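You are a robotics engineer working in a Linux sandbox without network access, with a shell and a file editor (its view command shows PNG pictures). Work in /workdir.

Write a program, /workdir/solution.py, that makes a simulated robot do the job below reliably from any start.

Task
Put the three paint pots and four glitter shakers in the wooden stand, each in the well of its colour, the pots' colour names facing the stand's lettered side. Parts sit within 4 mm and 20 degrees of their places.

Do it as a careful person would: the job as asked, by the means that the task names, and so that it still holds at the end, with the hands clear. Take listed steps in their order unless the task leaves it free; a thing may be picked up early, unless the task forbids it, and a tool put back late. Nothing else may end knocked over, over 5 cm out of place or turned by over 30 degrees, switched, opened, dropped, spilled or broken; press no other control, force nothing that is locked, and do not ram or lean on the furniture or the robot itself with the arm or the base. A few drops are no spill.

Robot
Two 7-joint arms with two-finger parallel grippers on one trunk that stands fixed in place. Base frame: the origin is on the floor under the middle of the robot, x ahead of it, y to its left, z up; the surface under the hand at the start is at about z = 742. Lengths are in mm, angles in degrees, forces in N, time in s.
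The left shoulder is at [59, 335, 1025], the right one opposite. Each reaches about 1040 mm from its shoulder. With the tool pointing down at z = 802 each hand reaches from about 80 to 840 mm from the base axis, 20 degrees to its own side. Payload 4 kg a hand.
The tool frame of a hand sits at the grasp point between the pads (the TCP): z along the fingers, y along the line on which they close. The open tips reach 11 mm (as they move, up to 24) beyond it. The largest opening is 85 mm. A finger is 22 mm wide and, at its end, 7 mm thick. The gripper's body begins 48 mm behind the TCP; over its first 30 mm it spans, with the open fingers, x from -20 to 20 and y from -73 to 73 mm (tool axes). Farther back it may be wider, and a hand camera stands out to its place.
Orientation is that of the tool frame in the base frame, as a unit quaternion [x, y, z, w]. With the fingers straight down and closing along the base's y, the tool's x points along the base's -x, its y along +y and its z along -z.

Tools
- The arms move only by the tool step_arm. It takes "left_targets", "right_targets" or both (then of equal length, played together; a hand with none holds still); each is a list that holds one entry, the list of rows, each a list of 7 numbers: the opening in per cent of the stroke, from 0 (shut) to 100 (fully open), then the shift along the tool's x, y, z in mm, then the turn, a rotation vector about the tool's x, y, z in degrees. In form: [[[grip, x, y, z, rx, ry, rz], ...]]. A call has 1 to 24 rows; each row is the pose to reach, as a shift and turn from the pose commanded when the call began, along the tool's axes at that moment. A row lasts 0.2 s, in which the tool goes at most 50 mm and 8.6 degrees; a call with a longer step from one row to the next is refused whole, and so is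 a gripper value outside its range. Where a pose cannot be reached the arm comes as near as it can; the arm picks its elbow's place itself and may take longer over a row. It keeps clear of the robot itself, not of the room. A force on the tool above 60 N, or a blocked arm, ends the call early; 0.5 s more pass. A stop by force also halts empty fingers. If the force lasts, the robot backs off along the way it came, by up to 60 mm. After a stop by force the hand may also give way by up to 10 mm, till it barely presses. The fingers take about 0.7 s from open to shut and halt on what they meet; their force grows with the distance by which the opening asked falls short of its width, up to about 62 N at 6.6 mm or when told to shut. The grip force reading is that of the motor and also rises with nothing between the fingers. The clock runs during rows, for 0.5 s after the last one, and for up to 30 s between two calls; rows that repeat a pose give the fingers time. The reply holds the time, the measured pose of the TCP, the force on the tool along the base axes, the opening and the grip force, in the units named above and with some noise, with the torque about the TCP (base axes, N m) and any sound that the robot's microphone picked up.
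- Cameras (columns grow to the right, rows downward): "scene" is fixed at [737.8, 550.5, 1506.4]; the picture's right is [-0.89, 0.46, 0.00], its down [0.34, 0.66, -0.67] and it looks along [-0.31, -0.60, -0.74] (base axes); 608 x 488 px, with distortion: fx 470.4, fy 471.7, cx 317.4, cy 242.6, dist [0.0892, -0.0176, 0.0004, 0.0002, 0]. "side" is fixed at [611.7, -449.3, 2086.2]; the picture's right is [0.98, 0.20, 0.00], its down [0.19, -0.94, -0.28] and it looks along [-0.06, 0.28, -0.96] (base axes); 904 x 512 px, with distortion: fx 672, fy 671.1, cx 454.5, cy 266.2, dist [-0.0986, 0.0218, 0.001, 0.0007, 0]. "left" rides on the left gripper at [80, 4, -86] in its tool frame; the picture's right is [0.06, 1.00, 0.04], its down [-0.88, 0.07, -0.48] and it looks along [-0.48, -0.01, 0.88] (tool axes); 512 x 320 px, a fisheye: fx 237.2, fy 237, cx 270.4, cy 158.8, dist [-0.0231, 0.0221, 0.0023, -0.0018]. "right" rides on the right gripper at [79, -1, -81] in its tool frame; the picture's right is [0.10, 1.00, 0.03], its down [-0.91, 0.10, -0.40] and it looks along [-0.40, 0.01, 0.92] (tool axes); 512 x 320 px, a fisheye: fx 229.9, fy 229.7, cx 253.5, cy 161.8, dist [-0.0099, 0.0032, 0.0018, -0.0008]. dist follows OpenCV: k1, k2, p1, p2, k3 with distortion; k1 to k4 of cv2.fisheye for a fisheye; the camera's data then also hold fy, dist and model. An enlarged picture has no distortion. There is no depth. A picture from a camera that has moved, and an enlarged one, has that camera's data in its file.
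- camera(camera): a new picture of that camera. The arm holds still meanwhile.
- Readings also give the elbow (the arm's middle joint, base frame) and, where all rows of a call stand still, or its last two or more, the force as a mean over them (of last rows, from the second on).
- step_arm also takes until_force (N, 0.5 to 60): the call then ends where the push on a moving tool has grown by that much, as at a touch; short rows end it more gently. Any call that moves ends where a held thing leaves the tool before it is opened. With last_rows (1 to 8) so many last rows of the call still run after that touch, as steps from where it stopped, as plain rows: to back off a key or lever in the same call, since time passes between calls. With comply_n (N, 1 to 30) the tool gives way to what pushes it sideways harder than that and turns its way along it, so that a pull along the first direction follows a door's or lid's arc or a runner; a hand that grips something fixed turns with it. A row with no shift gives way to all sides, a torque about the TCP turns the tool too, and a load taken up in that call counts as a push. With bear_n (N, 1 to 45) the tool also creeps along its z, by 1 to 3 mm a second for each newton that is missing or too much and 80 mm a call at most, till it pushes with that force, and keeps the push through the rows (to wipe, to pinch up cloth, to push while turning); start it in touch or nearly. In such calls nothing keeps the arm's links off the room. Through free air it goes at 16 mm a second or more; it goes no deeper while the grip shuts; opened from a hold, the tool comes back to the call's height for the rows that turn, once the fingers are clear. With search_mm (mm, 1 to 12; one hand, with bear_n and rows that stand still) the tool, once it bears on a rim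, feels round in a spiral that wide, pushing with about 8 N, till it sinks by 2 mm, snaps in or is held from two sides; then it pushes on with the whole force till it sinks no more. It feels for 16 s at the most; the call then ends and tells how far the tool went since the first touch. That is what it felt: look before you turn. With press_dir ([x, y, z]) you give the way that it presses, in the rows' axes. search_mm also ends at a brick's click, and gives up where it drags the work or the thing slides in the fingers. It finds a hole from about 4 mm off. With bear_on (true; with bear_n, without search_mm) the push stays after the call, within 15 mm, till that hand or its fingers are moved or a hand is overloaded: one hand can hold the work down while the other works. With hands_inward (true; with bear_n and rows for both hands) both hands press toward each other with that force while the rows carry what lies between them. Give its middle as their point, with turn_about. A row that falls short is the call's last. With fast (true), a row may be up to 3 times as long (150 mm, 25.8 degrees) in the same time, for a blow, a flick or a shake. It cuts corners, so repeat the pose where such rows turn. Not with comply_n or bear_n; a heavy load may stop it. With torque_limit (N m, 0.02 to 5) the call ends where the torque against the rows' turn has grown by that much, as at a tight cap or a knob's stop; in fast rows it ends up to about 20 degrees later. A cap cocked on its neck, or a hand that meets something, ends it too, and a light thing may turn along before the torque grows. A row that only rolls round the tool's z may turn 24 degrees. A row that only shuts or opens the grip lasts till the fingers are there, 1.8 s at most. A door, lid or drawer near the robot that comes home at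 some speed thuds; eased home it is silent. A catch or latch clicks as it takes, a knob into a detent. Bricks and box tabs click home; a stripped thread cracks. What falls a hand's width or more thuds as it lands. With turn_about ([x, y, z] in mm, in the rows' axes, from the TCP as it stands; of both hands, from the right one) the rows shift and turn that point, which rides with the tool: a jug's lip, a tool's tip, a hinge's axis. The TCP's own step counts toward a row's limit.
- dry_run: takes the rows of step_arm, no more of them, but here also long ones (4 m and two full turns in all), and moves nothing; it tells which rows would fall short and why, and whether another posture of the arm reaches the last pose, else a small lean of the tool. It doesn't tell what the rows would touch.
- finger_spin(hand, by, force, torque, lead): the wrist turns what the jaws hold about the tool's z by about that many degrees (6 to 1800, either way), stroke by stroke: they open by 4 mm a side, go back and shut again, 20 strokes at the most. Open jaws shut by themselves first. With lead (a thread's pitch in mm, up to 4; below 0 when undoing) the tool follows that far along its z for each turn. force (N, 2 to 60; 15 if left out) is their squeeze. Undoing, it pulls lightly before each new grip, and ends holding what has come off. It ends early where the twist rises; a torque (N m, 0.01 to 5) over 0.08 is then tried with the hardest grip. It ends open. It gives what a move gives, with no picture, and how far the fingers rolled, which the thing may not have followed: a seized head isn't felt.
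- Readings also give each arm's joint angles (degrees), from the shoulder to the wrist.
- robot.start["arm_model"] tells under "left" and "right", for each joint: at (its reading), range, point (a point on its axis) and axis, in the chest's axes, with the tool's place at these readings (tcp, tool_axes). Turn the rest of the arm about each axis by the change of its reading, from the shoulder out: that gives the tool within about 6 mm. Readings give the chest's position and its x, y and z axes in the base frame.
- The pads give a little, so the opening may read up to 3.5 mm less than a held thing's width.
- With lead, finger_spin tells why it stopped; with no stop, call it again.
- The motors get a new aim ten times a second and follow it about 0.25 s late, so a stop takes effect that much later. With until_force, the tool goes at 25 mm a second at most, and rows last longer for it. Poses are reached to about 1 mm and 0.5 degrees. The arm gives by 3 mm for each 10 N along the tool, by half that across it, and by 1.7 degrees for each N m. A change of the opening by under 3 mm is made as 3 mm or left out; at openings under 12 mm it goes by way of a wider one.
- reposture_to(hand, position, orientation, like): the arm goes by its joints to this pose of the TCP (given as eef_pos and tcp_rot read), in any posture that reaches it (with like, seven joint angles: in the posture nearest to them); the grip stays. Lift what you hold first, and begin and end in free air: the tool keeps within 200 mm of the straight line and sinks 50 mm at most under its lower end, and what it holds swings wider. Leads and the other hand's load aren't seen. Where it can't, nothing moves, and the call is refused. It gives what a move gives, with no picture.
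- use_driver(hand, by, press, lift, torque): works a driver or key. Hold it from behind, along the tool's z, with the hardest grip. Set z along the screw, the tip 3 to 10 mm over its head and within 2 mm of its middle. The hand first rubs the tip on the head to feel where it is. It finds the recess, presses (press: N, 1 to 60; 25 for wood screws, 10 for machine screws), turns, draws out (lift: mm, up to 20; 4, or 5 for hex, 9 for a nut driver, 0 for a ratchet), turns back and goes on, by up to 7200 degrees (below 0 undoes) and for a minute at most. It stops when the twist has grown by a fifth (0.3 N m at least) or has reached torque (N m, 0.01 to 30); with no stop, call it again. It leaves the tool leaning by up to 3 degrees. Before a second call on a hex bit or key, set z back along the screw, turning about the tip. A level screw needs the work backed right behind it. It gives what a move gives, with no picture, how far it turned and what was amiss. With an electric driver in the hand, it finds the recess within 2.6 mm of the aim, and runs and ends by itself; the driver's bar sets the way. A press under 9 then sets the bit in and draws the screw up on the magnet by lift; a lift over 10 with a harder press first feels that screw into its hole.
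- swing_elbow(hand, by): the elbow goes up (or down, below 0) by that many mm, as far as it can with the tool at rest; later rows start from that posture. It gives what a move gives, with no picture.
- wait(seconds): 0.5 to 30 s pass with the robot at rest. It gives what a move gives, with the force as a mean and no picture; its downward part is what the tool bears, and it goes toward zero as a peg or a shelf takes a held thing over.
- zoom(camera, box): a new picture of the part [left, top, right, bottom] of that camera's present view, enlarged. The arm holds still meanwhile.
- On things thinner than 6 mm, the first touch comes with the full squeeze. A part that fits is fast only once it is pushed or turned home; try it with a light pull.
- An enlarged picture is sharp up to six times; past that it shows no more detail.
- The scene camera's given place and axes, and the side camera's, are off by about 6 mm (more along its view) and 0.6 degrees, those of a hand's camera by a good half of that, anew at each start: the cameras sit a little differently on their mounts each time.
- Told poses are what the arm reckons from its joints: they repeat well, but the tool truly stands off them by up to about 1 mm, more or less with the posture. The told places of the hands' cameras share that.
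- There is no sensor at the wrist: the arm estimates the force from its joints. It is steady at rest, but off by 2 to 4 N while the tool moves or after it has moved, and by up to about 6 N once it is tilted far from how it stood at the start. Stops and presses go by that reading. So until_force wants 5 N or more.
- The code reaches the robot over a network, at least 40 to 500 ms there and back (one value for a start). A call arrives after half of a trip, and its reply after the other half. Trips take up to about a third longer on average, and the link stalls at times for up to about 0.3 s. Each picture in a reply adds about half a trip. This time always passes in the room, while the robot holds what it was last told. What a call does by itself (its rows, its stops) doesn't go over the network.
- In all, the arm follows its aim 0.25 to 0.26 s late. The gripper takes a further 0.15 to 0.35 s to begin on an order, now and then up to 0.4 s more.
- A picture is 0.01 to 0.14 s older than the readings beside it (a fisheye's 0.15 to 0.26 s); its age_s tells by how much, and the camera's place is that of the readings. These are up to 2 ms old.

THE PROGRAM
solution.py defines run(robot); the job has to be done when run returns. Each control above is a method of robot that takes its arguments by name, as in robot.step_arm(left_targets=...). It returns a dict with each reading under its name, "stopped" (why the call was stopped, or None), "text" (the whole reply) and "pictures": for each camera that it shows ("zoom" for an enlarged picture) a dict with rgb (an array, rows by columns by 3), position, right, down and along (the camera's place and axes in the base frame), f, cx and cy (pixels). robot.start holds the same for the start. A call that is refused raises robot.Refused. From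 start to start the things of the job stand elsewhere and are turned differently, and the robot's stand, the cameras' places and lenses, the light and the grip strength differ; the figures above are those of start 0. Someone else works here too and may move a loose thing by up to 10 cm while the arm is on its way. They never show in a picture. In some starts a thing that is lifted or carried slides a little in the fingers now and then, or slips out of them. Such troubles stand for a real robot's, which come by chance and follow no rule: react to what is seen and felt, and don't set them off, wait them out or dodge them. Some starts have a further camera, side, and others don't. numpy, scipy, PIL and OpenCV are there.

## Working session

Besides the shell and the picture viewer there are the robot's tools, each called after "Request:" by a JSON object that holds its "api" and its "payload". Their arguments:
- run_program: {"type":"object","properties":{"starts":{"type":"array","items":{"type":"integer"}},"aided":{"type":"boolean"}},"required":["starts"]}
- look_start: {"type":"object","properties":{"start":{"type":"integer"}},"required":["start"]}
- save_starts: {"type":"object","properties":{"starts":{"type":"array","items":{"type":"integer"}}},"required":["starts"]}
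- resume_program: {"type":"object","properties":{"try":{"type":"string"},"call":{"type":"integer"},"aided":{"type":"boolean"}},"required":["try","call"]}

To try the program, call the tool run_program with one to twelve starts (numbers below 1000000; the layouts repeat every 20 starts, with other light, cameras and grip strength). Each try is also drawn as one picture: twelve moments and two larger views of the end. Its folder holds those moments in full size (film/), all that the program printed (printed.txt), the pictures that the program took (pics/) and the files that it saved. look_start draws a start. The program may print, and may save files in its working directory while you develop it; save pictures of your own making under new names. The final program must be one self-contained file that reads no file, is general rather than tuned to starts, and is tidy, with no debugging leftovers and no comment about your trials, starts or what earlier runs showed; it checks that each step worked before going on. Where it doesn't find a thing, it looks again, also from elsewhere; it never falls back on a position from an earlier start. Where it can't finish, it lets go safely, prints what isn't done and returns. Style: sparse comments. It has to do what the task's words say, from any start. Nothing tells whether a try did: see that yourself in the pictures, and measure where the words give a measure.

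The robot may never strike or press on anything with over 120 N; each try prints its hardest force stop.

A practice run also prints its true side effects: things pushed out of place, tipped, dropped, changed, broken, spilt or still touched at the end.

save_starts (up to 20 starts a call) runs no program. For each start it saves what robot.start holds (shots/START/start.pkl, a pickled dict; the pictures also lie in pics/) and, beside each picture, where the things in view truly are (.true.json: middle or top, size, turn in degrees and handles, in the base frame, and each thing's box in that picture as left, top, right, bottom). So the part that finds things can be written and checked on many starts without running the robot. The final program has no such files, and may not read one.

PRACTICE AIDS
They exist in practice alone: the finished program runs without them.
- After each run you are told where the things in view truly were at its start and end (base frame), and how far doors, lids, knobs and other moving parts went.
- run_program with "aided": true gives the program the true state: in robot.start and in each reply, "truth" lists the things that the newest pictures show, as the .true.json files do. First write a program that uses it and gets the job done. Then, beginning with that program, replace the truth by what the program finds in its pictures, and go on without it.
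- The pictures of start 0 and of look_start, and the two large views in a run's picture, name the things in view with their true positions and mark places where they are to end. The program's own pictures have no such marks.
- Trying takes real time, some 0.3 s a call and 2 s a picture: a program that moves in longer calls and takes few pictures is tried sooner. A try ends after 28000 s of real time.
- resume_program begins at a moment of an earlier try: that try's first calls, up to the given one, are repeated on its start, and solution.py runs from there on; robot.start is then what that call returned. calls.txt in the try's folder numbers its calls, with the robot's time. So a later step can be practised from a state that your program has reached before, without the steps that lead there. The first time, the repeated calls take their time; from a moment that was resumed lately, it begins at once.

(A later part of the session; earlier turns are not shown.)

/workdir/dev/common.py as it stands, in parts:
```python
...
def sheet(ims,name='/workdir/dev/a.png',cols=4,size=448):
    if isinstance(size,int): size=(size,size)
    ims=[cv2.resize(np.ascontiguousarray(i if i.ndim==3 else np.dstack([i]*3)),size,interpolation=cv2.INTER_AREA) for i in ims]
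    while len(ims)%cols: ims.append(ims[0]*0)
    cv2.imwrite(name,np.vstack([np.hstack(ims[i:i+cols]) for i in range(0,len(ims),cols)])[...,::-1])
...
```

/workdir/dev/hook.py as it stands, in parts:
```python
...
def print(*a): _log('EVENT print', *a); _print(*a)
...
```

Request:
{"api": "run_program", "payload": {"starts": [20400,21401,22402,23403,24404,25405,26406,27407,28408,29409]}}

```text
start 20400: the program ran to its end; ended at 514 s after 265 calls; force stops 0; side effects: none; picture: runs/018_start20400/film.png
truly, at the start (base frame, mm): paint stand middle [585.0, -131.0, 767.0], turned -86.0 degrees; pot of red paint middle [523.0, -378.0, 767.0], turned -89.0 degrees; pot of white paint middle [669.0, 170.0, 767.0], turned -4.0 degrees; pot of purple paint middle [566.0, 206.0, 767.0], turned -50.0 degrees; teal glitter shaker middle [460.0, -355.0, 781.0], turned -29.0 degrees; gold glitter shaker middle [642.0, 291.0, 781.0], turned -91.0 degrees; pink glitter shaker middle [516.0, 59.0, 781.0], turned 14.0 degrees; black glitter shaker middle [394.0, -225.0, 781.0], turned -136.0 degrees; bottle cap middle [613.0, -367.0, 859.0], turned -99.0 degrees; pot lid middle [523.0, -378.0, 789.0], turned -89.0 degrees; bottle cap middle [672.0, -320.0, 859.0], turned -43.0 degrees; bottle cap middle [616.0, -458.0, 859.0], turned -91.0 degrees; pot lid middle [566.0, 206.0, 789.0], turned -50.0 degrees; bottle of orange paint middle [613.0, -367.0, 803.0], turned -99.0 degrees; wooden stirring stick middle [630.0, 73.0, 815.0], turned -6.0 degrees; bottle of green paint middle [672.0, -320.0, 803.0], turned -43.0 degrees
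truly, at the end (base frame, mm): paint stand middle [585.0, -131.0, 767.0], turned -86.0 degrees; pot of red paint middle [551.0, -59.0, 775.0], turned -86.0 degrees; pot of white paint middle [558.0, -134.0, 775.0], turned -86.0 degrees; pot of purple paint middle [561.0, -208.0, 775.0], turned -86.0 degrees; teal glitter shaker middle [615.0, -45.0, 807.0], turned -29.0 degrees; gold glitter shaker middle [617.0, -102.0, 807.0], turned -91.0 degrees; pink glitter shaker middle [622.0, -156.0, 807.0], turned 65.0 degrees; black glitter shaker middle [626.0, -214.0, 807.0], turned -136.0 degrees; bottle cap middle [616.0, -458.0, 859.0], turned -91.0 degrees; bottle cap middle [613.0, -367.0, 859.0], turned -99.0 degrees; mixing beaker middle [527.0, 434.0, 792.0], turned 88.0 degrees; bottle of yellow paint middle [616.0, -458.0, 803.0], turned -91.0 degrees; bottle cap middle [706.0, -433.0, 859.0], turned -82.0 degrees; bottle of orange paint middle [613.0, -367.0, 803.0], turned -99.0 degrees; bottle cap middle [672.0, -320.0, 859.0], turned -43.0 degrees; turntable plate middle [677.0, -617.0, 787.0], turned to -0.0 degrees (shut 0.0, open 360.0)
truly, parts that move: turntable plate turns from 0 (shut) to 360 (open) degrees: -0 at the start, -0 to -0 on the way, -0 at the end

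start 21401: the program ran to its end; ended at 482 s after 261 calls; force stops 0; side effects: none; picture: runs/018_start21401/film.png
truly, at the start (base frame, mm): paint stand middle [635.0, -80.0, 767.0], turned -84.0 degrees; pot of red paint middle [408.0, -85.0, 767.0], turned 72.0 degrees; pot of white paint middle [468.0, -198.0, 767.0], turned 116.0 degrees; pot of purple paint middle [765.0, 179.0, 767.0], turned 109.0 degrees; teal glitter shaker middle [645.0, 282.0, 781.0], turned -82.0 degrees; pink glitter shaker middle [648.0, 431.0, 781.0], turned -141.0 degrees; gold glitter shaker middle [453.0, -349.0, 781.0], turned 133.0 degrees; black glitter shaker middle [471.0, -52.0, 781.0], turned 108.0 degrees; bottle cap middle [583.0, -349.0, 859.0], turned -135.0 degrees; bottle cap middle [645.0, -297.0, 859.0], turned -102.0 degrees; wooden stirring stick middle [610.0, 136.0, 817.0], turned 44.0 degrees; bottle cap middle [654.0, -230.0, 859.0], turned -97.0 degrees; pot lid middle [468.0, -198.0, 789.0], turned 116.0 degrees; bottle of yellow paint middle [583.0, -349.0, 803.0], turned -135.0 degrees; brush jar middle [625.0, 135.0, 800.0], turned 36.0 degrees; bottle cap middle [670.0, -413.0, 859.0], turned -115.0 degrees
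truly, at the end (base frame, mm): paint stand middle [635.0, -80.0, 767.0], turned -84.0 degrees; pot of red paint middle [598.0, -8.0, 775.0], turned -84.0 degrees; pot of white paint middle [608.0, -83.0, 775.0], turned -85.0 degrees; pot of purple paint middle [614.0, -158.0, 775.0], turned -86.0 degrees; teal glitter shaker middle [660.0, 8.0, 807.0], turned -82.0 degrees; pink glitter shaker middle [666.0, -47.0, 807.0], turned -141.0 degrees; gold glitter shaker middle [673.0, -104.0, 807.0], turned 133.0 degrees; black glitter shaker middle [679.0, -159.0, 807.0], turned 108.0 degrees; bottle cap middle [583.0, -349.0, 859.0], turned -135.0 degrees; mixing beaker middle [446.0, 474.0, 792.0], turned 72.0 degrees; bottle cap middle [670.0, -413.0, 859.0], turned -115.0 degrees; bottle of yellow paint middle [583.0, -349.0, 803.0], turned -135.0 degrees; bottle cap middle [645.0, -297.0, 859.0], turned -102.0 degrees; turntable plate middle [673.0, -543.0, 787.0], turned to -0.0 degrees (shut 0.0, open 360.0); bottle of blue paint middle [670.0, -413.0, 803.0], turned -115.0 degrees; painting turntable middle [673.0, -543.0, 761.0], turned -53.0 degrees
truly, parts that move: turntable plate turns from 0 (shut) to 360 (open) degrees: -0 at the start, -0 to -0 on the way, -0 at the end

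start 22402: the program ran to its end; ended at 430 s after 225 calls; force stops 0; side effects: none; picture: runs/018_start22402/film.png
truly, at the start (base frame, mm): paint stand middle [593.0, 8.0, 767.0], turned -83.0 degrees; pot of red paint middle [716.0, 348.0, 767.0], turned 102.0 degrees; pot of white paint middle [362.0, -82.0, 767.0], turned 178.0 degrees; pot of purple paint middle [508.0, -273.0, 767.0], turned -152.0 degrees; gold glitter shaker middle [610.0, 478.0, 781.0], turned 160.0 degrees; teal glitter shaker middle [601.0, 284.0, 781.0], turned 91.0 degrees; pink glitter shaker middle [484.0, -11.0, 781.0], turned 93.0 degrees; black glitter shaker middle [549.0, -194.0, 781.0], turned 13.0 degrees; bottle cap middle [623.0, -209.0, 859.0], turned -96.0 degrees; bottle cap middle [585.0, -298.0, 859.0], turned -41.0 degrees; bottle cap middle [652.0, -141.0, 859.0], turned -85.0 degrees; pot lid middle [508.0, -273.0, 790.0], turned -152.0 degrees; bottle of orange paint middle [623.0, -209.0, 804.0], turned -96.0 degrees; bottle cap middle [698.0, -275.0, 859.0], turned -103.0 degrees; bottle of yellow paint middle [585.0, -298.0, 804.0], turned -41.0 degrees; bottle of green paint middle [652.0, -141.0, 804.0], turned -85.0 degrees
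truly, at the end (base frame, mm): paint stand middle [593.0, 8.0, 767.0], turned -83.0 degrees; pot of red paint middle [557.0, 79.0, 775.0], turned -85.0 degrees; pot of white paint middle [564.0, 5.0, 775.0], turned -80.0 degrees; pot of purple paint middle [574.0, -70.0, 775.0], turned -82.0 degrees; gold glitter shaker middle [617.0, 95.0, 807.0], turned 162.0 degrees; teal glitter shaker middle [625.0, 40.0, 807.0], turned 81.0 degrees; pink glitter shaker middle [631.0, -16.0, 807.0], turned 128.0 degrees; black glitter shaker middle [638.0, -71.0, 807.0], turned -54.0 degrees; mixing beaker middle [437.0, 410.0, 792.0], turned 97.0 degrees; bottle cap middle [585.0, -298.0, 859.0], turned -41.0 degrees; turntable plate middle [658.0, -425.0, 791.0], turned to -0.0 degrees (shut 0.0, open 360.0); bottle of yellow paint middle [585.0, -298.0, 804.0], turned -41.0 degrees; used-up paint tub middle [639.0, -584.0, 757.0], turned 24.0 degrees; painting turntable middle [658.0, -425.0, 763.0], turned -41.0 degrees; bottle cap middle [698.0, -275.0, 859.0], turned -103.0 degrees; bottle cap middle [623.0, -209.0, 859.0], turned -96.0 degrees
truly, parts that move: turntable plate turns from 0 (shut) to 360 (open) degrees: -0 at the start, -0 to -0 on the way, -0 at the end

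start 23403: the program ran to its end; ended at 665 s after 321 calls; force stops 0; side effects: none; picture: runs/018_start23403/film.png
truly, at the start (base frame, mm): paint stand middle [564.0, -121.0, 769.0], turned -87.0 degrees; pot of red paint middle [354.0, -307.0, 769.0], turned -107.0 degrees; pot of white paint middle [371.0, -437.0, 769.0], turned -167.0 degrees; pot of purple paint middle [619.0, 363.0, 769.0], turned 11.0 degrees; gold glitter shaker middle [494.0, -307.0, 783.0], turned -42.0 degrees; teal glitter shaker middle [548.0, -489.0, 783.0], turned 53.0 degrees; pink glitter shaker middle [571.0, 218.0, 783.0], turned 53.0 degrees; black glitter shaker middle [718.0, 235.0, 783.0], turned -167.0 degrees; bottle cap middle [538.0, -410.0, 861.0], turned -38.0 degrees; bottle cap middle [622.0, -353.0, 861.0], turned -69.0 degrees; bottle of yellow paint middle [538.0, -410.0, 805.0], turned -38.0 degrees; bottle cap middle [650.0, -282.0, 861.0], turned -142.0 degrees; pot lid middle [371.0, -437.0, 791.0], turned -167.0 degrees; bottle cap middle [697.0, -383.0, 861.0], turned -70.0 degrees; bottle of orange paint middle [622.0, -353.0, 805.0], turned -69.0 degrees; wooden stirring stick middle [548.0, 94.0, 819.0], turned 22.0 degrees
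truly, at the end (base frame, mm): paint stand middle [564.0, -121.0, 769.0], turned -86.0 degrees; pot of red paint middle [531.0, -49.0, 777.0], turned -83.0 degrees; pot of white paint middle [537.0, -123.0, 777.0], turned -89.0 degrees; pot of purple paint middle [542.0, -198.0, 777.0], turned -85.0 degrees; gold glitter shaker middle [594.0, -35.0, 809.0], turned -43.0 degrees; teal glitter shaker middle [597.0, -90.0, 809.0], turned 52.0 degrees; pink glitter shaker middle [600.0, -147.0, 809.0], turned 98.0 degrees; black glitter shaker middle [604.0, -203.0, 809.0], turned -173.0 degrees; bottle cap middle [538.0, -410.0, 861.0], turned -38.0 degrees; bottle of yellow paint middle [538.0, -410.0, 805.0], turned -38.0 degrees; bottle cap middle [622.0, -353.0, 861.0], turned -69.0 degrees; turntable plate middle [600.0, -613.0, 793.0], turned to -0.0 degrees (shut 0.0, open 360.0); bottle cap middle [697.0, -383.0, 861.0], turned -70.0 degrees; bottle of orange paint middle [622.0, -353.0, 805.0], turned -69.0 degrees; bottle cap middle [650.0, -282.0, 861.0], turned -142.0 degrees; painting turntable middle [600.0, -613.0, 765.0], turned -54.0 degrees
truly, parts that move: turntable plate turns from 0 (shut) to 360 (open) degrees: -0 at the start, -0 to -0 on the way, -0 at the end
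Looking again: a move was stopped: stopped in row 9 (right hand): the held thing left the tool; the commanded pose is now the measured one

start 24404: the program ran to its end; ended at 489 s after 257 calls; force stops 0; side effects: none; picture: runs/018_start24404/film.png
truly, at the start (base frame, mm): paint stand middle [602.0, -154.0, 767.0], turned -99.0 degrees; pot of red paint middle [826.0, 174.0, 767.0], turned -36.0 degrees; pot of white paint middle [659.0, 329.0, 767.0], turned -82.0 degrees; pot of purple paint middle [430.0, -456.0, 767.0], turned 175.0 degrees; pink glitter shaker middle [722.0, 164.0, 781.0], turned -12.0 degrees; teal glitter shaker middle [422.0, -333.0, 781.0], turned -158.0 degrees; gold glitter shaker middle [493.0, -211.0, 781.0], turned 40.0 degrees; black glitter shaker middle [455.0, -72.0, 781.0], turned -116.0 degrees; pot lid middle [659.0, 329.0, 790.0], turned -82.0 degrees; wooden stirring stick middle [662.0, 72.0, 813.0], turned -45.0 degrees; brush jar middle [662.0, 57.0, 797.0], turned -53.0 degrees; bottle cap middle [602.0, -387.0, 859.0], turned -102.0 degrees; bottle cap middle [670.0, -321.0, 859.0], turned -154.0 degrees; pot lid middle [826.0, 174.0, 790.0], turned -36.0 degrees; sponge middle [829.0, 312.0, 759.0]; bottle of orange paint middle [602.0, -387.0, 804.0], turned -102.0 degrees
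truly, at the end (base frame, mm): paint stand middle [602.0, -154.0, 767.0], turned -99.0 degrees; pot of red paint middle [586.0, -75.0, 775.0], turned -96.0 degrees; pot of white paint middle [574.0, -150.0, 775.0], turned -102.0 degrees; pot of purple paint middle [563.0, -223.0, 775.0], turned -101.0 degrees; pink glitter shaker middle [650.0, -77.0, 807.0], turned -61.0 degrees; teal glitter shaker middle [640.0, -132.0, 807.0], turned -158.0 degrees; gold glitter shaker middle [632.0, -188.0, 807.0], turned -34.0 degrees; black glitter shaker middle [623.0, -243.0, 807.0], turned -116.0 degrees; bottle cap middle [565.0, -480.0, 859.0], turned -40.0 degrees; bottle cap middle [602.0, -387.0, 859.0], turned -102.0 degrees; bottle of yellow paint middle [565.0, -480.0, 804.0], turned -40.0 degrees; bottle cap middle [688.0, -430.0, 859.0], turned -98.0 degrees; bottle of orange paint middle [602.0, -387.0, 804.0], turned -102.0 degrees; bottle cap middle [670.0, -321.0, 859.0], turned -154.0 degrees; turntable plate middle [605.0, -644.0, 792.0], turned to -0.0 degrees (shut 0.0, open 360.0); bottle of blue paint middle [688.0, -430.0, 804.0], turned -98.0 degrees
truly, parts that move: turntable plate turns from 0 (shut) to 360 (open) degrees: -0 at the start, -0 to -0 on the way, -0 at the end

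start 25405: the program ran to its end; ended at 422 s after 231 calls; force stops 0; side effects: none; picture: runs/018_start25405/film.png
truly, at the start (base frame, mm): paint stand middle [631.0, 8.0, 762.0], turned -87.0 degrees; pot of red paint middle [766.0, 333.0, 762.0], turned 65.0 degrees; pot of white paint middle [523.0, -120.0, 762.0], turned 91.0 degrees; pot of purple paint middle [632.0, 378.0, 762.0], turned 22.0 degrees; gold glitter shaker middle [528.0, -225.0, 776.0], turned 74.0 degrees; teal glitter shaker middle [401.0, -130.0, 776.0], turned 108.0 degrees; pink glitter shaker middle [577.0, -321.0, 776.0], turned 150.0 degrees; black glitter shaker middle [738.0, 216.0, 776.0], turned 139.0 degrees; bottle cap middle [696.0, -296.0, 854.0], turned -53.0 degrees; bottle cap middle [687.0, -223.0, 854.0], turned -74.0 degrees; wooden stirring stick middle [613.0, 218.0, 809.0], turned -3.0 degrees; bottle cap middle [648.0, -157.0, 854.0], turned -60.0 degrees; bottle of yellow paint middle [696.0, -296.0, 799.0], turned -53.0 degrees; brush jar middle [622.0, 207.0, 793.0], turned -12.0 degrees; bottle of orange paint middle [687.0, -223.0, 799.0], turned -74.0 degrees; bottle cap middle [770.0, -232.0, 854.0], turned -60.0 degrees
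truly, at the end (base frame, mm): paint stand middle [631.0, 8.0, 762.0], turned -87.0 degrees; pot of red paint middle [598.0, 81.0, 770.0], turned -88.0 degrees; pot of white paint middle [603.0, 6.0, 770.0], turned -86.0 degrees; pot of purple paint middle [608.0, -68.0, 770.0], turned -85.0 degrees; gold glitter shaker middle [662.0, 93.0, 802.0], turned 73.0 degrees; teal glitter shaker middle [665.0, 37.0, 802.0], turned 108.0 degrees; pink glitter shaker middle [668.0, -18.0, 802.0], turned 143.0 degrees; black glitter shaker middle [672.0, -75.0, 802.0], turned 15.0 degrees; bottle cap middle [696.0, -296.0, 854.0], turned -53.0 degrees; used-up paint tub middle [682.0, -600.0, 752.0], turned 24.0 degrees; turntable plate middle [745.0, -524.0, 782.0], turned to 0.0 degrees (shut 0.0, open 360.0); wooden stirring stick middle [613.0, 218.0, 809.0], turned -3.0 degrees; bottle cap middle [687.0, -223.0, 854.0], turned -74.0 degrees; bottle of yellow paint middle [696.0, -296.0, 799.0], turned -53.0 degrees; painting turntable middle [745.0, -524.0, 756.0], turned -35.0 degrees; sponge middle [754.0, 492.0, 754.0]
truly, parts that move: turntable plate turns from 0 (shut) to 360 (open) degrees: 0 at the start, 0 to 0 on the way, 0 at the end

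start 26406: the program ran to its end; ended at 479 s after 255 calls; force stops 0; side effects: none; picture: runs/018_start26406/film.png
truly, at the start (base frame, mm): paint stand middle [524.0, -49.0, 757.0], turned -73.0 degrees; pot of red paint middle [695.0, 248.0, 757.0], turned 169.0 degrees; pot of white paint middle [445.0, -234.0, 757.0], turned 122.0 degrees; pot of purple paint middle [533.0, 222.0, 757.0], turned -83.0 degrees; teal glitter shaker middle [576.0, 364.0, 771.0], turned 110.0 degrees; gold glitter shaker middle [460.0, -460.0, 771.0], turned -171.0 degrees; pink glitter shaker middle [468.0, -320.0, 771.0], turned -50.0 degrees; black glitter shaker middle [377.0, -338.0, 771.0], turned 30.0 degrees; bottle cap middle [557.0, -320.0, 849.0], turned -144.0 degrees; wooden stirring stick middle [593.0, 167.0, 802.0], turned 27.0 degrees; pot lid middle [533.0, 222.0, 779.0], turned -83.0 degrees; bottle cap middle [627.0, -204.0, 849.0], turned -140.0 degrees; bottle cap middle [579.0, -401.0, 849.0], turned -76.0 degrees; pot lid middle [445.0, -234.0, 779.0], turned 122.0 degrees; brush jar middle [607.0, 162.0, 786.0], turned 19.0 degrees; bottle of orange paint middle [557.0, -320.0, 793.0], turned -144.0 degrees
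truly, at the end (base frame, mm): paint stand middle [524.0, -49.0, 757.0], turned -73.0 degrees; pot of red paint middle [476.0, 15.0, 765.0], turned -71.0 degrees; pot of white paint middle [497.0, -55.0, 765.0], turned -72.0 degrees; pot of purple paint middle [519.0, -128.0, 765.0], turned -71.0 degrees; teal glitter shaker middle [533.0, 41.0, 797.0], turned 110.0 degrees; gold glitter shaker middle [550.0, -13.0, 797.0], turned -170.0 degrees; pink glitter shaker middle [566.0, -66.0, 797.0], turned -97.0 degrees; black glitter shaker middle [581.0, -119.0, 797.0], turned 30.0 degrees; bottle cap middle [579.0, -401.0, 849.0], turned -76.0 degrees; bottle cap middle [557.0, -320.0, 849.0], turned -144.0 degrees; bottle of yellow paint middle [579.0, -401.0, 793.0], turned -76.0 degrees; bottle cap middle [680.0, -338.0, 849.0], turned -34.0 degrees; bottle of orange paint middle [557.0, -320.0, 793.0], turned -144.0 degrees; turntable plate middle [650.0, -584.0, 778.0], turned to -0.0 degrees (shut 0.0, open 360.0); used-up paint tub middle [543.0, -648.0, 746.0], turned 55.0 degrees; painting turntable middle [650.0, -584.0, 751.0], turned 24.0 degrees
truly, parts that move: turntable plate turns from 0 (shut) to 360 (open) degrees: -0 at the start, -0 to -0 on the way, -0 at the end

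start 27407: the program ran to its end; ended at 552 s after 243 calls; force stops 0; side effects: none; picture: runs/018_start27407/film.png
truly, at the start (base frame, mm): paint stand middle [661.0, 73.0, 767.0], turned -78.0 degrees; pot of red paint middle [646.0, 392.0, 767.0], turned -71.0 degrees; pot of white paint middle [503.0, -32.0, 767.0], turned 16.0 degrees; pot of purple paint middle [762.0, 381.0, 767.0], turned -145.0 degrees; gold glitter shaker middle [655.0, -309.0, 780.0], turned 130.0 degrees; pink glitter shaker middle [556.0, -226.0, 780.0], turned -69.0 degrees; teal glitter shaker middle [602.0, 506.0, 780.0], turned 169.0 degrees; black glitter shaker middle [535.0, 52.0, 780.0], turned -145.0 degrees; wooden stirring stick middle [636.0, 280.0, 815.0], turned 60.0 degrees; pot lid middle [646.0, 392.0, 788.0], turned -71.0 degrees; mixing beaker middle [477.0, 334.0, 794.0], turned 168.0 degrees; brush jar middle [649.0, 283.0, 799.0], turned 52.0 degrees; pot lid middle [503.0, -32.0, 788.0], turned 16.0 degrees; pot lid middle [762.0, 381.0, 788.0], turned -145.0 degrees; bottle cap middle [747.0, -130.0, 861.0], turned -127.0 degrees; bottle cap middle [744.0, -214.0, 861.0], turned -119.0 degrees
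truly, at the end (base frame, mm): paint stand middle [661.0, 73.0, 767.0], turned -78.0 degrees; pot of red paint middle [616.0, 143.0, 774.0], turned -80.0 degrees; pot of white paint middle [632.0, 66.0, 774.0], turned -72.0 degrees; pot of purple paint middle [650.0, -11.0, 774.0], turned -71.0 degrees; gold glitter shaker middle [678.0, 166.0, 804.0], turned 134.0 degrees; pink glitter shaker middle [690.0, 109.0, 804.0], turned -87.0 degrees; teal glitter shaker middle [703.0, 51.0, 804.0], turned 162.0 degrees; black glitter shaker middle [716.0, -6.0, 804.0], turned -140.0 degrees; mixing beaker middle [477.0, 334.0, 794.0], turned 168.0 degrees; wooden stirring stick middle [636.0, 280.0, 815.0], turned 60.0 degrees; brush jar middle [649.0, 283.0, 799.0], turned 52.0 degrees; used-up paint tub middle [747.0, -517.0, 759.0], turned 26.0 degrees; turntable plate middle [774.0, -391.0, 793.0], turned to -0.0 degrees (shut 0.0, open 360.0); sponge middle [772.0, 576.0, 760.0]; bottle cap middle [744.0, -214.0, 861.0], turned -119.0 degrees; painting turntable middle [774.0, -391.0, 764.0], turned 53.0 degrees
truly, parts that move: turntable plate turns from 0 (shut) to 360 (open) degrees: -0 at the start, -0 to -0 on the way, -0 at the end

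start 28408: the program ran to its end; ended at 502 s after 250 calls; force stops 0; side effects: none; picture: runs/018_start28408/film.png
truly, at the start (base frame, mm): paint stand middle [652.0, -13.0, 768.0], turned -77.0 degrees; pot of red paint middle [628.0, -370.0, 768.0], turned 11.0 degrees; pot of white paint middle [456.0, -19.0, 768.0], turned 168.0 degrees; pot of purple paint middle [732.0, 350.0, 768.0], turned 79.0 degrees; teal glitter shaker middle [770.0, 249.0, 782.0], turned 164.0 degrees; gold glitter shaker middle [453.0, -250.0, 782.0], turned -86.0 degrees; pink glitter shaker middle [637.0, 271.0, 782.0], turned -82.0 degrees; black glitter shaker middle [501.0, -392.0, 782.0], turned -31.0 degrees; bottle cap middle [618.0, -287.0, 860.0], turned -109.0 degrees; bottle cap middle [695.0, -247.0, 860.0], turned -108.0 degrees; bottle cap middle [720.0, -167.0, 860.0], turned -51.0 degrees; wooden stirring stick middle [634.0, 181.0, 813.0], turned 51.0 degrees; pot lid middle [456.0, -19.0, 791.0], turned 168.0 degrees; bottle of yellow paint middle [618.0, -287.0, 805.0], turned -109.0 degrees; brush jar middle [648.0, 182.0, 797.0], turned 43.0 degrees; bottle of orange paint middle [695.0, -247.0, 805.0], turned -108.0 degrees
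truly, at the end (base frame, mm): paint stand middle [652.0, -13.0, 768.0], turned -77.0 degrees; pot of red paint middle [608.0, 54.0, 776.0], turned -79.0 degrees; pot of white paint middle [624.0, -19.0, 776.0], turned -78.0 degrees; pot of purple paint middle [641.0, -92.0, 776.0], turned -76.0 degrees; teal glitter shaker middle [669.0, 77.0, 808.0], turned 128.0 degrees; gold glitter shaker middle [681.0, 21.0, 808.0], turned -92.0 degrees; pink glitter shaker middle [693.0, -33.0, 808.0], turned -84.0 degrees; black glitter shaker middle [705.0, -88.0, 808.0], turned -30.0 degrees; bottle cap middle [618.0, -287.0, 860.0], turned -109.0 degrees; bottle of yellow paint middle [618.0, -287.0, 805.0], turned -109.0 degrees; used-up paint tub middle [681.0, -621.0, 758.0], turned 22.0 degrees; bottle cap middle [695.0, -247.0, 860.0], turned -108.0 degrees; turntable plate middle [751.0, -441.0, 791.0], turned to -0.0 degrees (shut 0.0, open 360.0); painting turntable middle [751.0, -441.0, 764.0], turned -34.0 degrees; painting rag middle [731.0, 632.0, 745.0], its own corners [[649.0, 519.0, 744.0], [731.0, 645.0, 747.0], [819.0, 724.0, 745.0], [637.0, 707.0, 745.0]], 80% lying open; bottle of orange paint middle [695.0, -247.0, 805.0], turned -108.0 degrees
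truly, parts that move: turntable plate turns from 0 (shut) to 360 (open) degrees: -0 at the start, -0 to -0 on the way, -0 at the end

start 29409: the program ran to its end; ended at 485 s after 252 calls; force stops 0; side effects: none; picture: runs/018_start29409/film.png
truly, at the start (base frame, mm): paint stand middle [574.0, -32.0, 766.0], turned -80.0 degrees; pot of red paint middle [454.0, -102.0, 766.0], turned 32.0 degrees; pot of white paint middle [620.0, 268.0, 766.0], turned -122.0 degrees; pot of purple paint middle [453.0, -362.0, 766.0], turned -162.0 degrees; teal glitter shaker middle [361.0, -249.0, 780.0], turned 34.0 degrees; gold glitter shaker middle [657.0, 414.0, 780.0], turned 167.0 degrees; pink glitter shaker middle [447.0, -426.0, 780.0], turned -94.0 degrees; black glitter shaker middle [698.0, 287.0, 780.0], turned 41.0 degrees; bottle cap middle [517.0, -314.0, 858.0], turned -45.0 degrees; bottle cap middle [525.0, -239.0, 858.0], turned -112.0 degrees; wooden stirring stick middle [689.0, 209.0, 814.0], turned -56.0 degrees; pot lid middle [620.0, 268.0, 788.0], turned -122.0 degrees; brush jar middle [686.0, 195.0, 798.0], turned -64.0 degrees; bottle of yellow paint middle [517.0, -314.0, 802.0], turned -45.0 degrees; bottle of orange paint middle [525.0, -239.0, 802.0], turned -112.0 degrees; bottle cap middle [652.0, -209.0, 858.0], turned -138.0 degrees
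truly, at the end (base frame, mm): paint stand middle [574.0, -32.0, 766.0], turned -80.0 degrees; pot of red paint middle [532.0, 37.0, 774.0], turned -79.0 degrees; pot of white paint middle [548.0, -37.0, 774.0], turned -76.0 degrees; pot of purple paint middle [560.0, -112.0, 774.0], turned -75.0 degrees; teal glitter shaker middle [593.0, 56.0, 806.0], turned 38.0 degrees; gold glitter shaker middle [604.0, 1.0, 806.0], turned 167.0 degrees; pink glitter shaker middle [614.0, -53.0, 806.0], turned -101.0 degrees; black glitter shaker middle [624.0, -109.0, 806.0], turned 71.0 degrees; mixing beaker middle [470.0, 498.0, 791.0], turned -118.0 degrees; bottle cap middle [517.0, -314.0, 858.0], turned -45.0 degrees; turntable plate middle [571.0, -492.0, 789.0], turned to -0.0 degrees (shut 0.0, open 360.0); bottle cap middle [666.0, -363.0, 858.0], turned -43.0 degrees; painting turntable middle [571.0, -492.0, 761.0], turned -55.0 degrees; bottle of yellow paint middle [517.0, -314.0, 802.0], turned -45.0 degrees; bottle cap middle [525.0, -239.0, 858.0], turned -112.0 degrees; used-up paint tub middle [539.0, -625.0, 756.0], turned 15.0 degrees
truly, parts that move: turntable plate turns from 0 (shut) to 360 (open) degrees: -0 at the start, -0 to -0 on the way, -0 at the end
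```

```bash
cd /workdir; ls runs/018_start20400; cat runs/018_start23403/printed.txt | cut -c1-200; cat dev/rep.py; grep -n "def sheet" -A14 dev/common.py
```

```text
calls.txt
film
film.png
pics
printed.txt
solution.py
Looking again: a move was stopped: stopped in row 9 (right hand): the held thing left the tool; the commanded pose is now the measured one
import sys,glob,re; sys.path.insert(0,'/workdir/dev')
from common import *
ims=[]
for r in sorted(glob.glob(f'/workdir/runs/{sys.argv[1]}_*')):
    L=open(r+'/log.txt').read().split('\n'); sl=[]; sp={}; st=[]
    num=lambda s:[float(x) for x in re.search(r'\[(.*?)\]',s).group(1).split()]
    for l in L:
        if l.startswith('  TOOK'): z=num(l)[2]; sl.append([-z,-z])
        if l.startswith('  HOLD'): sl[-1][1]=min(sl[-1][1],-num(l)[2])
        if l.startswith('  SPOT'): sp.setdefault(l.split()[1],[]).append(float(l.split(']')[1].split()[0]))
        if l.startswith('  STAND'): st.append(float(l.split(']')[1].split()[0]))
    print(r[-3:],'slides',[(a,b) for a,b in sl if a-b>3],{k:min(v) for k,v in sp.items()},'stand',min(st),'moves',len(sl))
    ims.append(cv2.imread(sorted(glob.glob(r+'/pics/*_zoom.png'),key=lambda f:(len(f),f))[-1])[...,::-1])
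sheet(ims,cols=5 if len(ims)<11 else 6,size=300)
10:def sheet(ims,name='/workdir/dev/a.png',cols=4,size=448):
11-    if isinstance(size,int): size=(size,size)
12-    ims=[cv2.resize(np.ascontiguousarray(i if i.ndim==3 else np.dstack([i]*3)),size,interpolation=cv2.INTER_AREA) for i in ims]
13-    while len(ims)%cols: ims.append(ims[0]*0)
14-    cv2.imwrite(name,np.vstack([np.hstack(ims[i:i+cols]) for i in range(0,len(ims),cols)])[...,::-1])
15-def proj(c,P):
16-    X=(np.asarray(P,float)-c['position'])@np.array([c['right'],c['down'],c['along']]).T
17-    return X[...,:2]/X[...,2:]*c['f']+[c['cx'],c['cy']]
18-def samp(c,P):
19-    uv=proj(c,P).astype(np.float32); return cv2.remap(c['rgb'],uv[...,0],uv[...,1],cv2.INTER_LINEAR)
20-def run_pics(run,tags=None):
21-    run=glob.glob(f'/workdir/runs/*_start{run}')[-1] if isinstance(run,int) else run
22-    D=pickle.load(open(run+'/d.pkl','rb')); F=sorted(glob.glob(run+'/pics/*_zoom.png'),key=lambda f:(len(f),f))
23-    assert len(F)==len(D['pics']),(len(F),len(D['pics']))
24-    for p,f in zip(D['pics'],F):
```

```bash
cd /workdir/dev; cat > fin.py <<'E'
import sys,glob
from common import *
ims=[]
for r in sorted(glob.glob(f'/workdir/runs/{sys.argv[1]}_*')):
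    i=cv2.imread(sorted(glob.glob(r+'/pics/*_zoom.png'),key=lambda f:(len(f),f))[-1]); cv2.putText(i,r.split('start')[-1],(5,25),0,.8,(0,255,255),2)
    ims.append(i[...,::-1])
sheet(ims,cols=4,size=420)
E
cat > meas.py <<'E'
import sys,numpy as np
W=np.array([[-75,-28],[0,-28],[75,-28],[-84,35],[-28,35],[28,35],[84,35.]])
for l in sys.stdin:
    v=list(map(float,l.split())); s,x,y,a=v[:4]; P=np.array(v[4:13]).reshape(3,3); S=np.array(v[13:]).reshape(4,2)
    c,n=np.cos(np.radians(a)),np.sin(np.radians(a)); q=(np.r_[P[:,:2],S]-[x,y])@np.array([[c,-n],[n,c]])
    k=(q*W).sum()/(W*W).sum(); print(int(s),'scale %.2f'%k,'max mm %.1f'%np.linalg.norm(q-k*W,axis=1).max(),'max deg',abs(P[:,2]-a).max())
E
python3 meas.py <<'E'
20400 585 -131 -86 551 -59 -86 558 -134 -86 561 -208 -86 615 -45 617 -102 622 -156 626 -214
21401 635 -80 -84 598 -8 -84 608 -83 -85 614 -158 -86 660 8 666 -47 673 -104 679 -159
22402 593 8 -83 557 79 -85 564 5 -80 574 -70 -82 617 95 625 40 631 -16 638 -71
23403 564 -121 -86 531 -49 -83 537 -123 -89 542 -198 -85 594 -35 597 -90 600 -147 604 -203
24404 602 -154 -99 586 -75 -96 574 -150 -102 563 -223 -101 650 -77 640 -132 632 -188 623 -243
25405 631 8 -87 598 81 -88 603 6 -86 608 -68 -85 662 93 665 37 668 -18 672 -75
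26406 524 -49 -73 476 15 -71 497 -55 -72 519 -128 -71 533 41 550 -13 566 -66 581 -119
27407 661 73 -78 616 143 -80 632 66 -72 650 -11 -71 678 166 690 109 703 51 716 -6
28408 652 -13 -77 608 54 -79 624 -19 -78 641 -92 -76 669 77 681 21 693 -33 705 -88
29409 574 -32 -80 532 37 -79 548 -37 -76 560 -112 -75 593 56 604 1 614 -53 624 -109
E
python3 fin.py 018
```

```text
20400 scale 1.00 max mm 1.7 max deg 0.0
21401 scale 1.00 max mm 1.7 max deg 2.0
22402 scale 1.00 max mm 1.3 max deg 3.0
23403 scale 1.00 max mm 1.1 max deg 3.0
24404 scale 1.00 max mm 0.9 max deg 3.0
25405 scale 1.00 max mm 1.8 max deg 2.0
26406 scale 0.99 max mm 2.2 max deg 2.0
27407 scale 1.05 max mm 1.7 max deg 7.0
28408 scale 1.00 max mm 1.7 max deg 2.0
29409 scale 1.00 max mm 1.7 max deg 5.0
```

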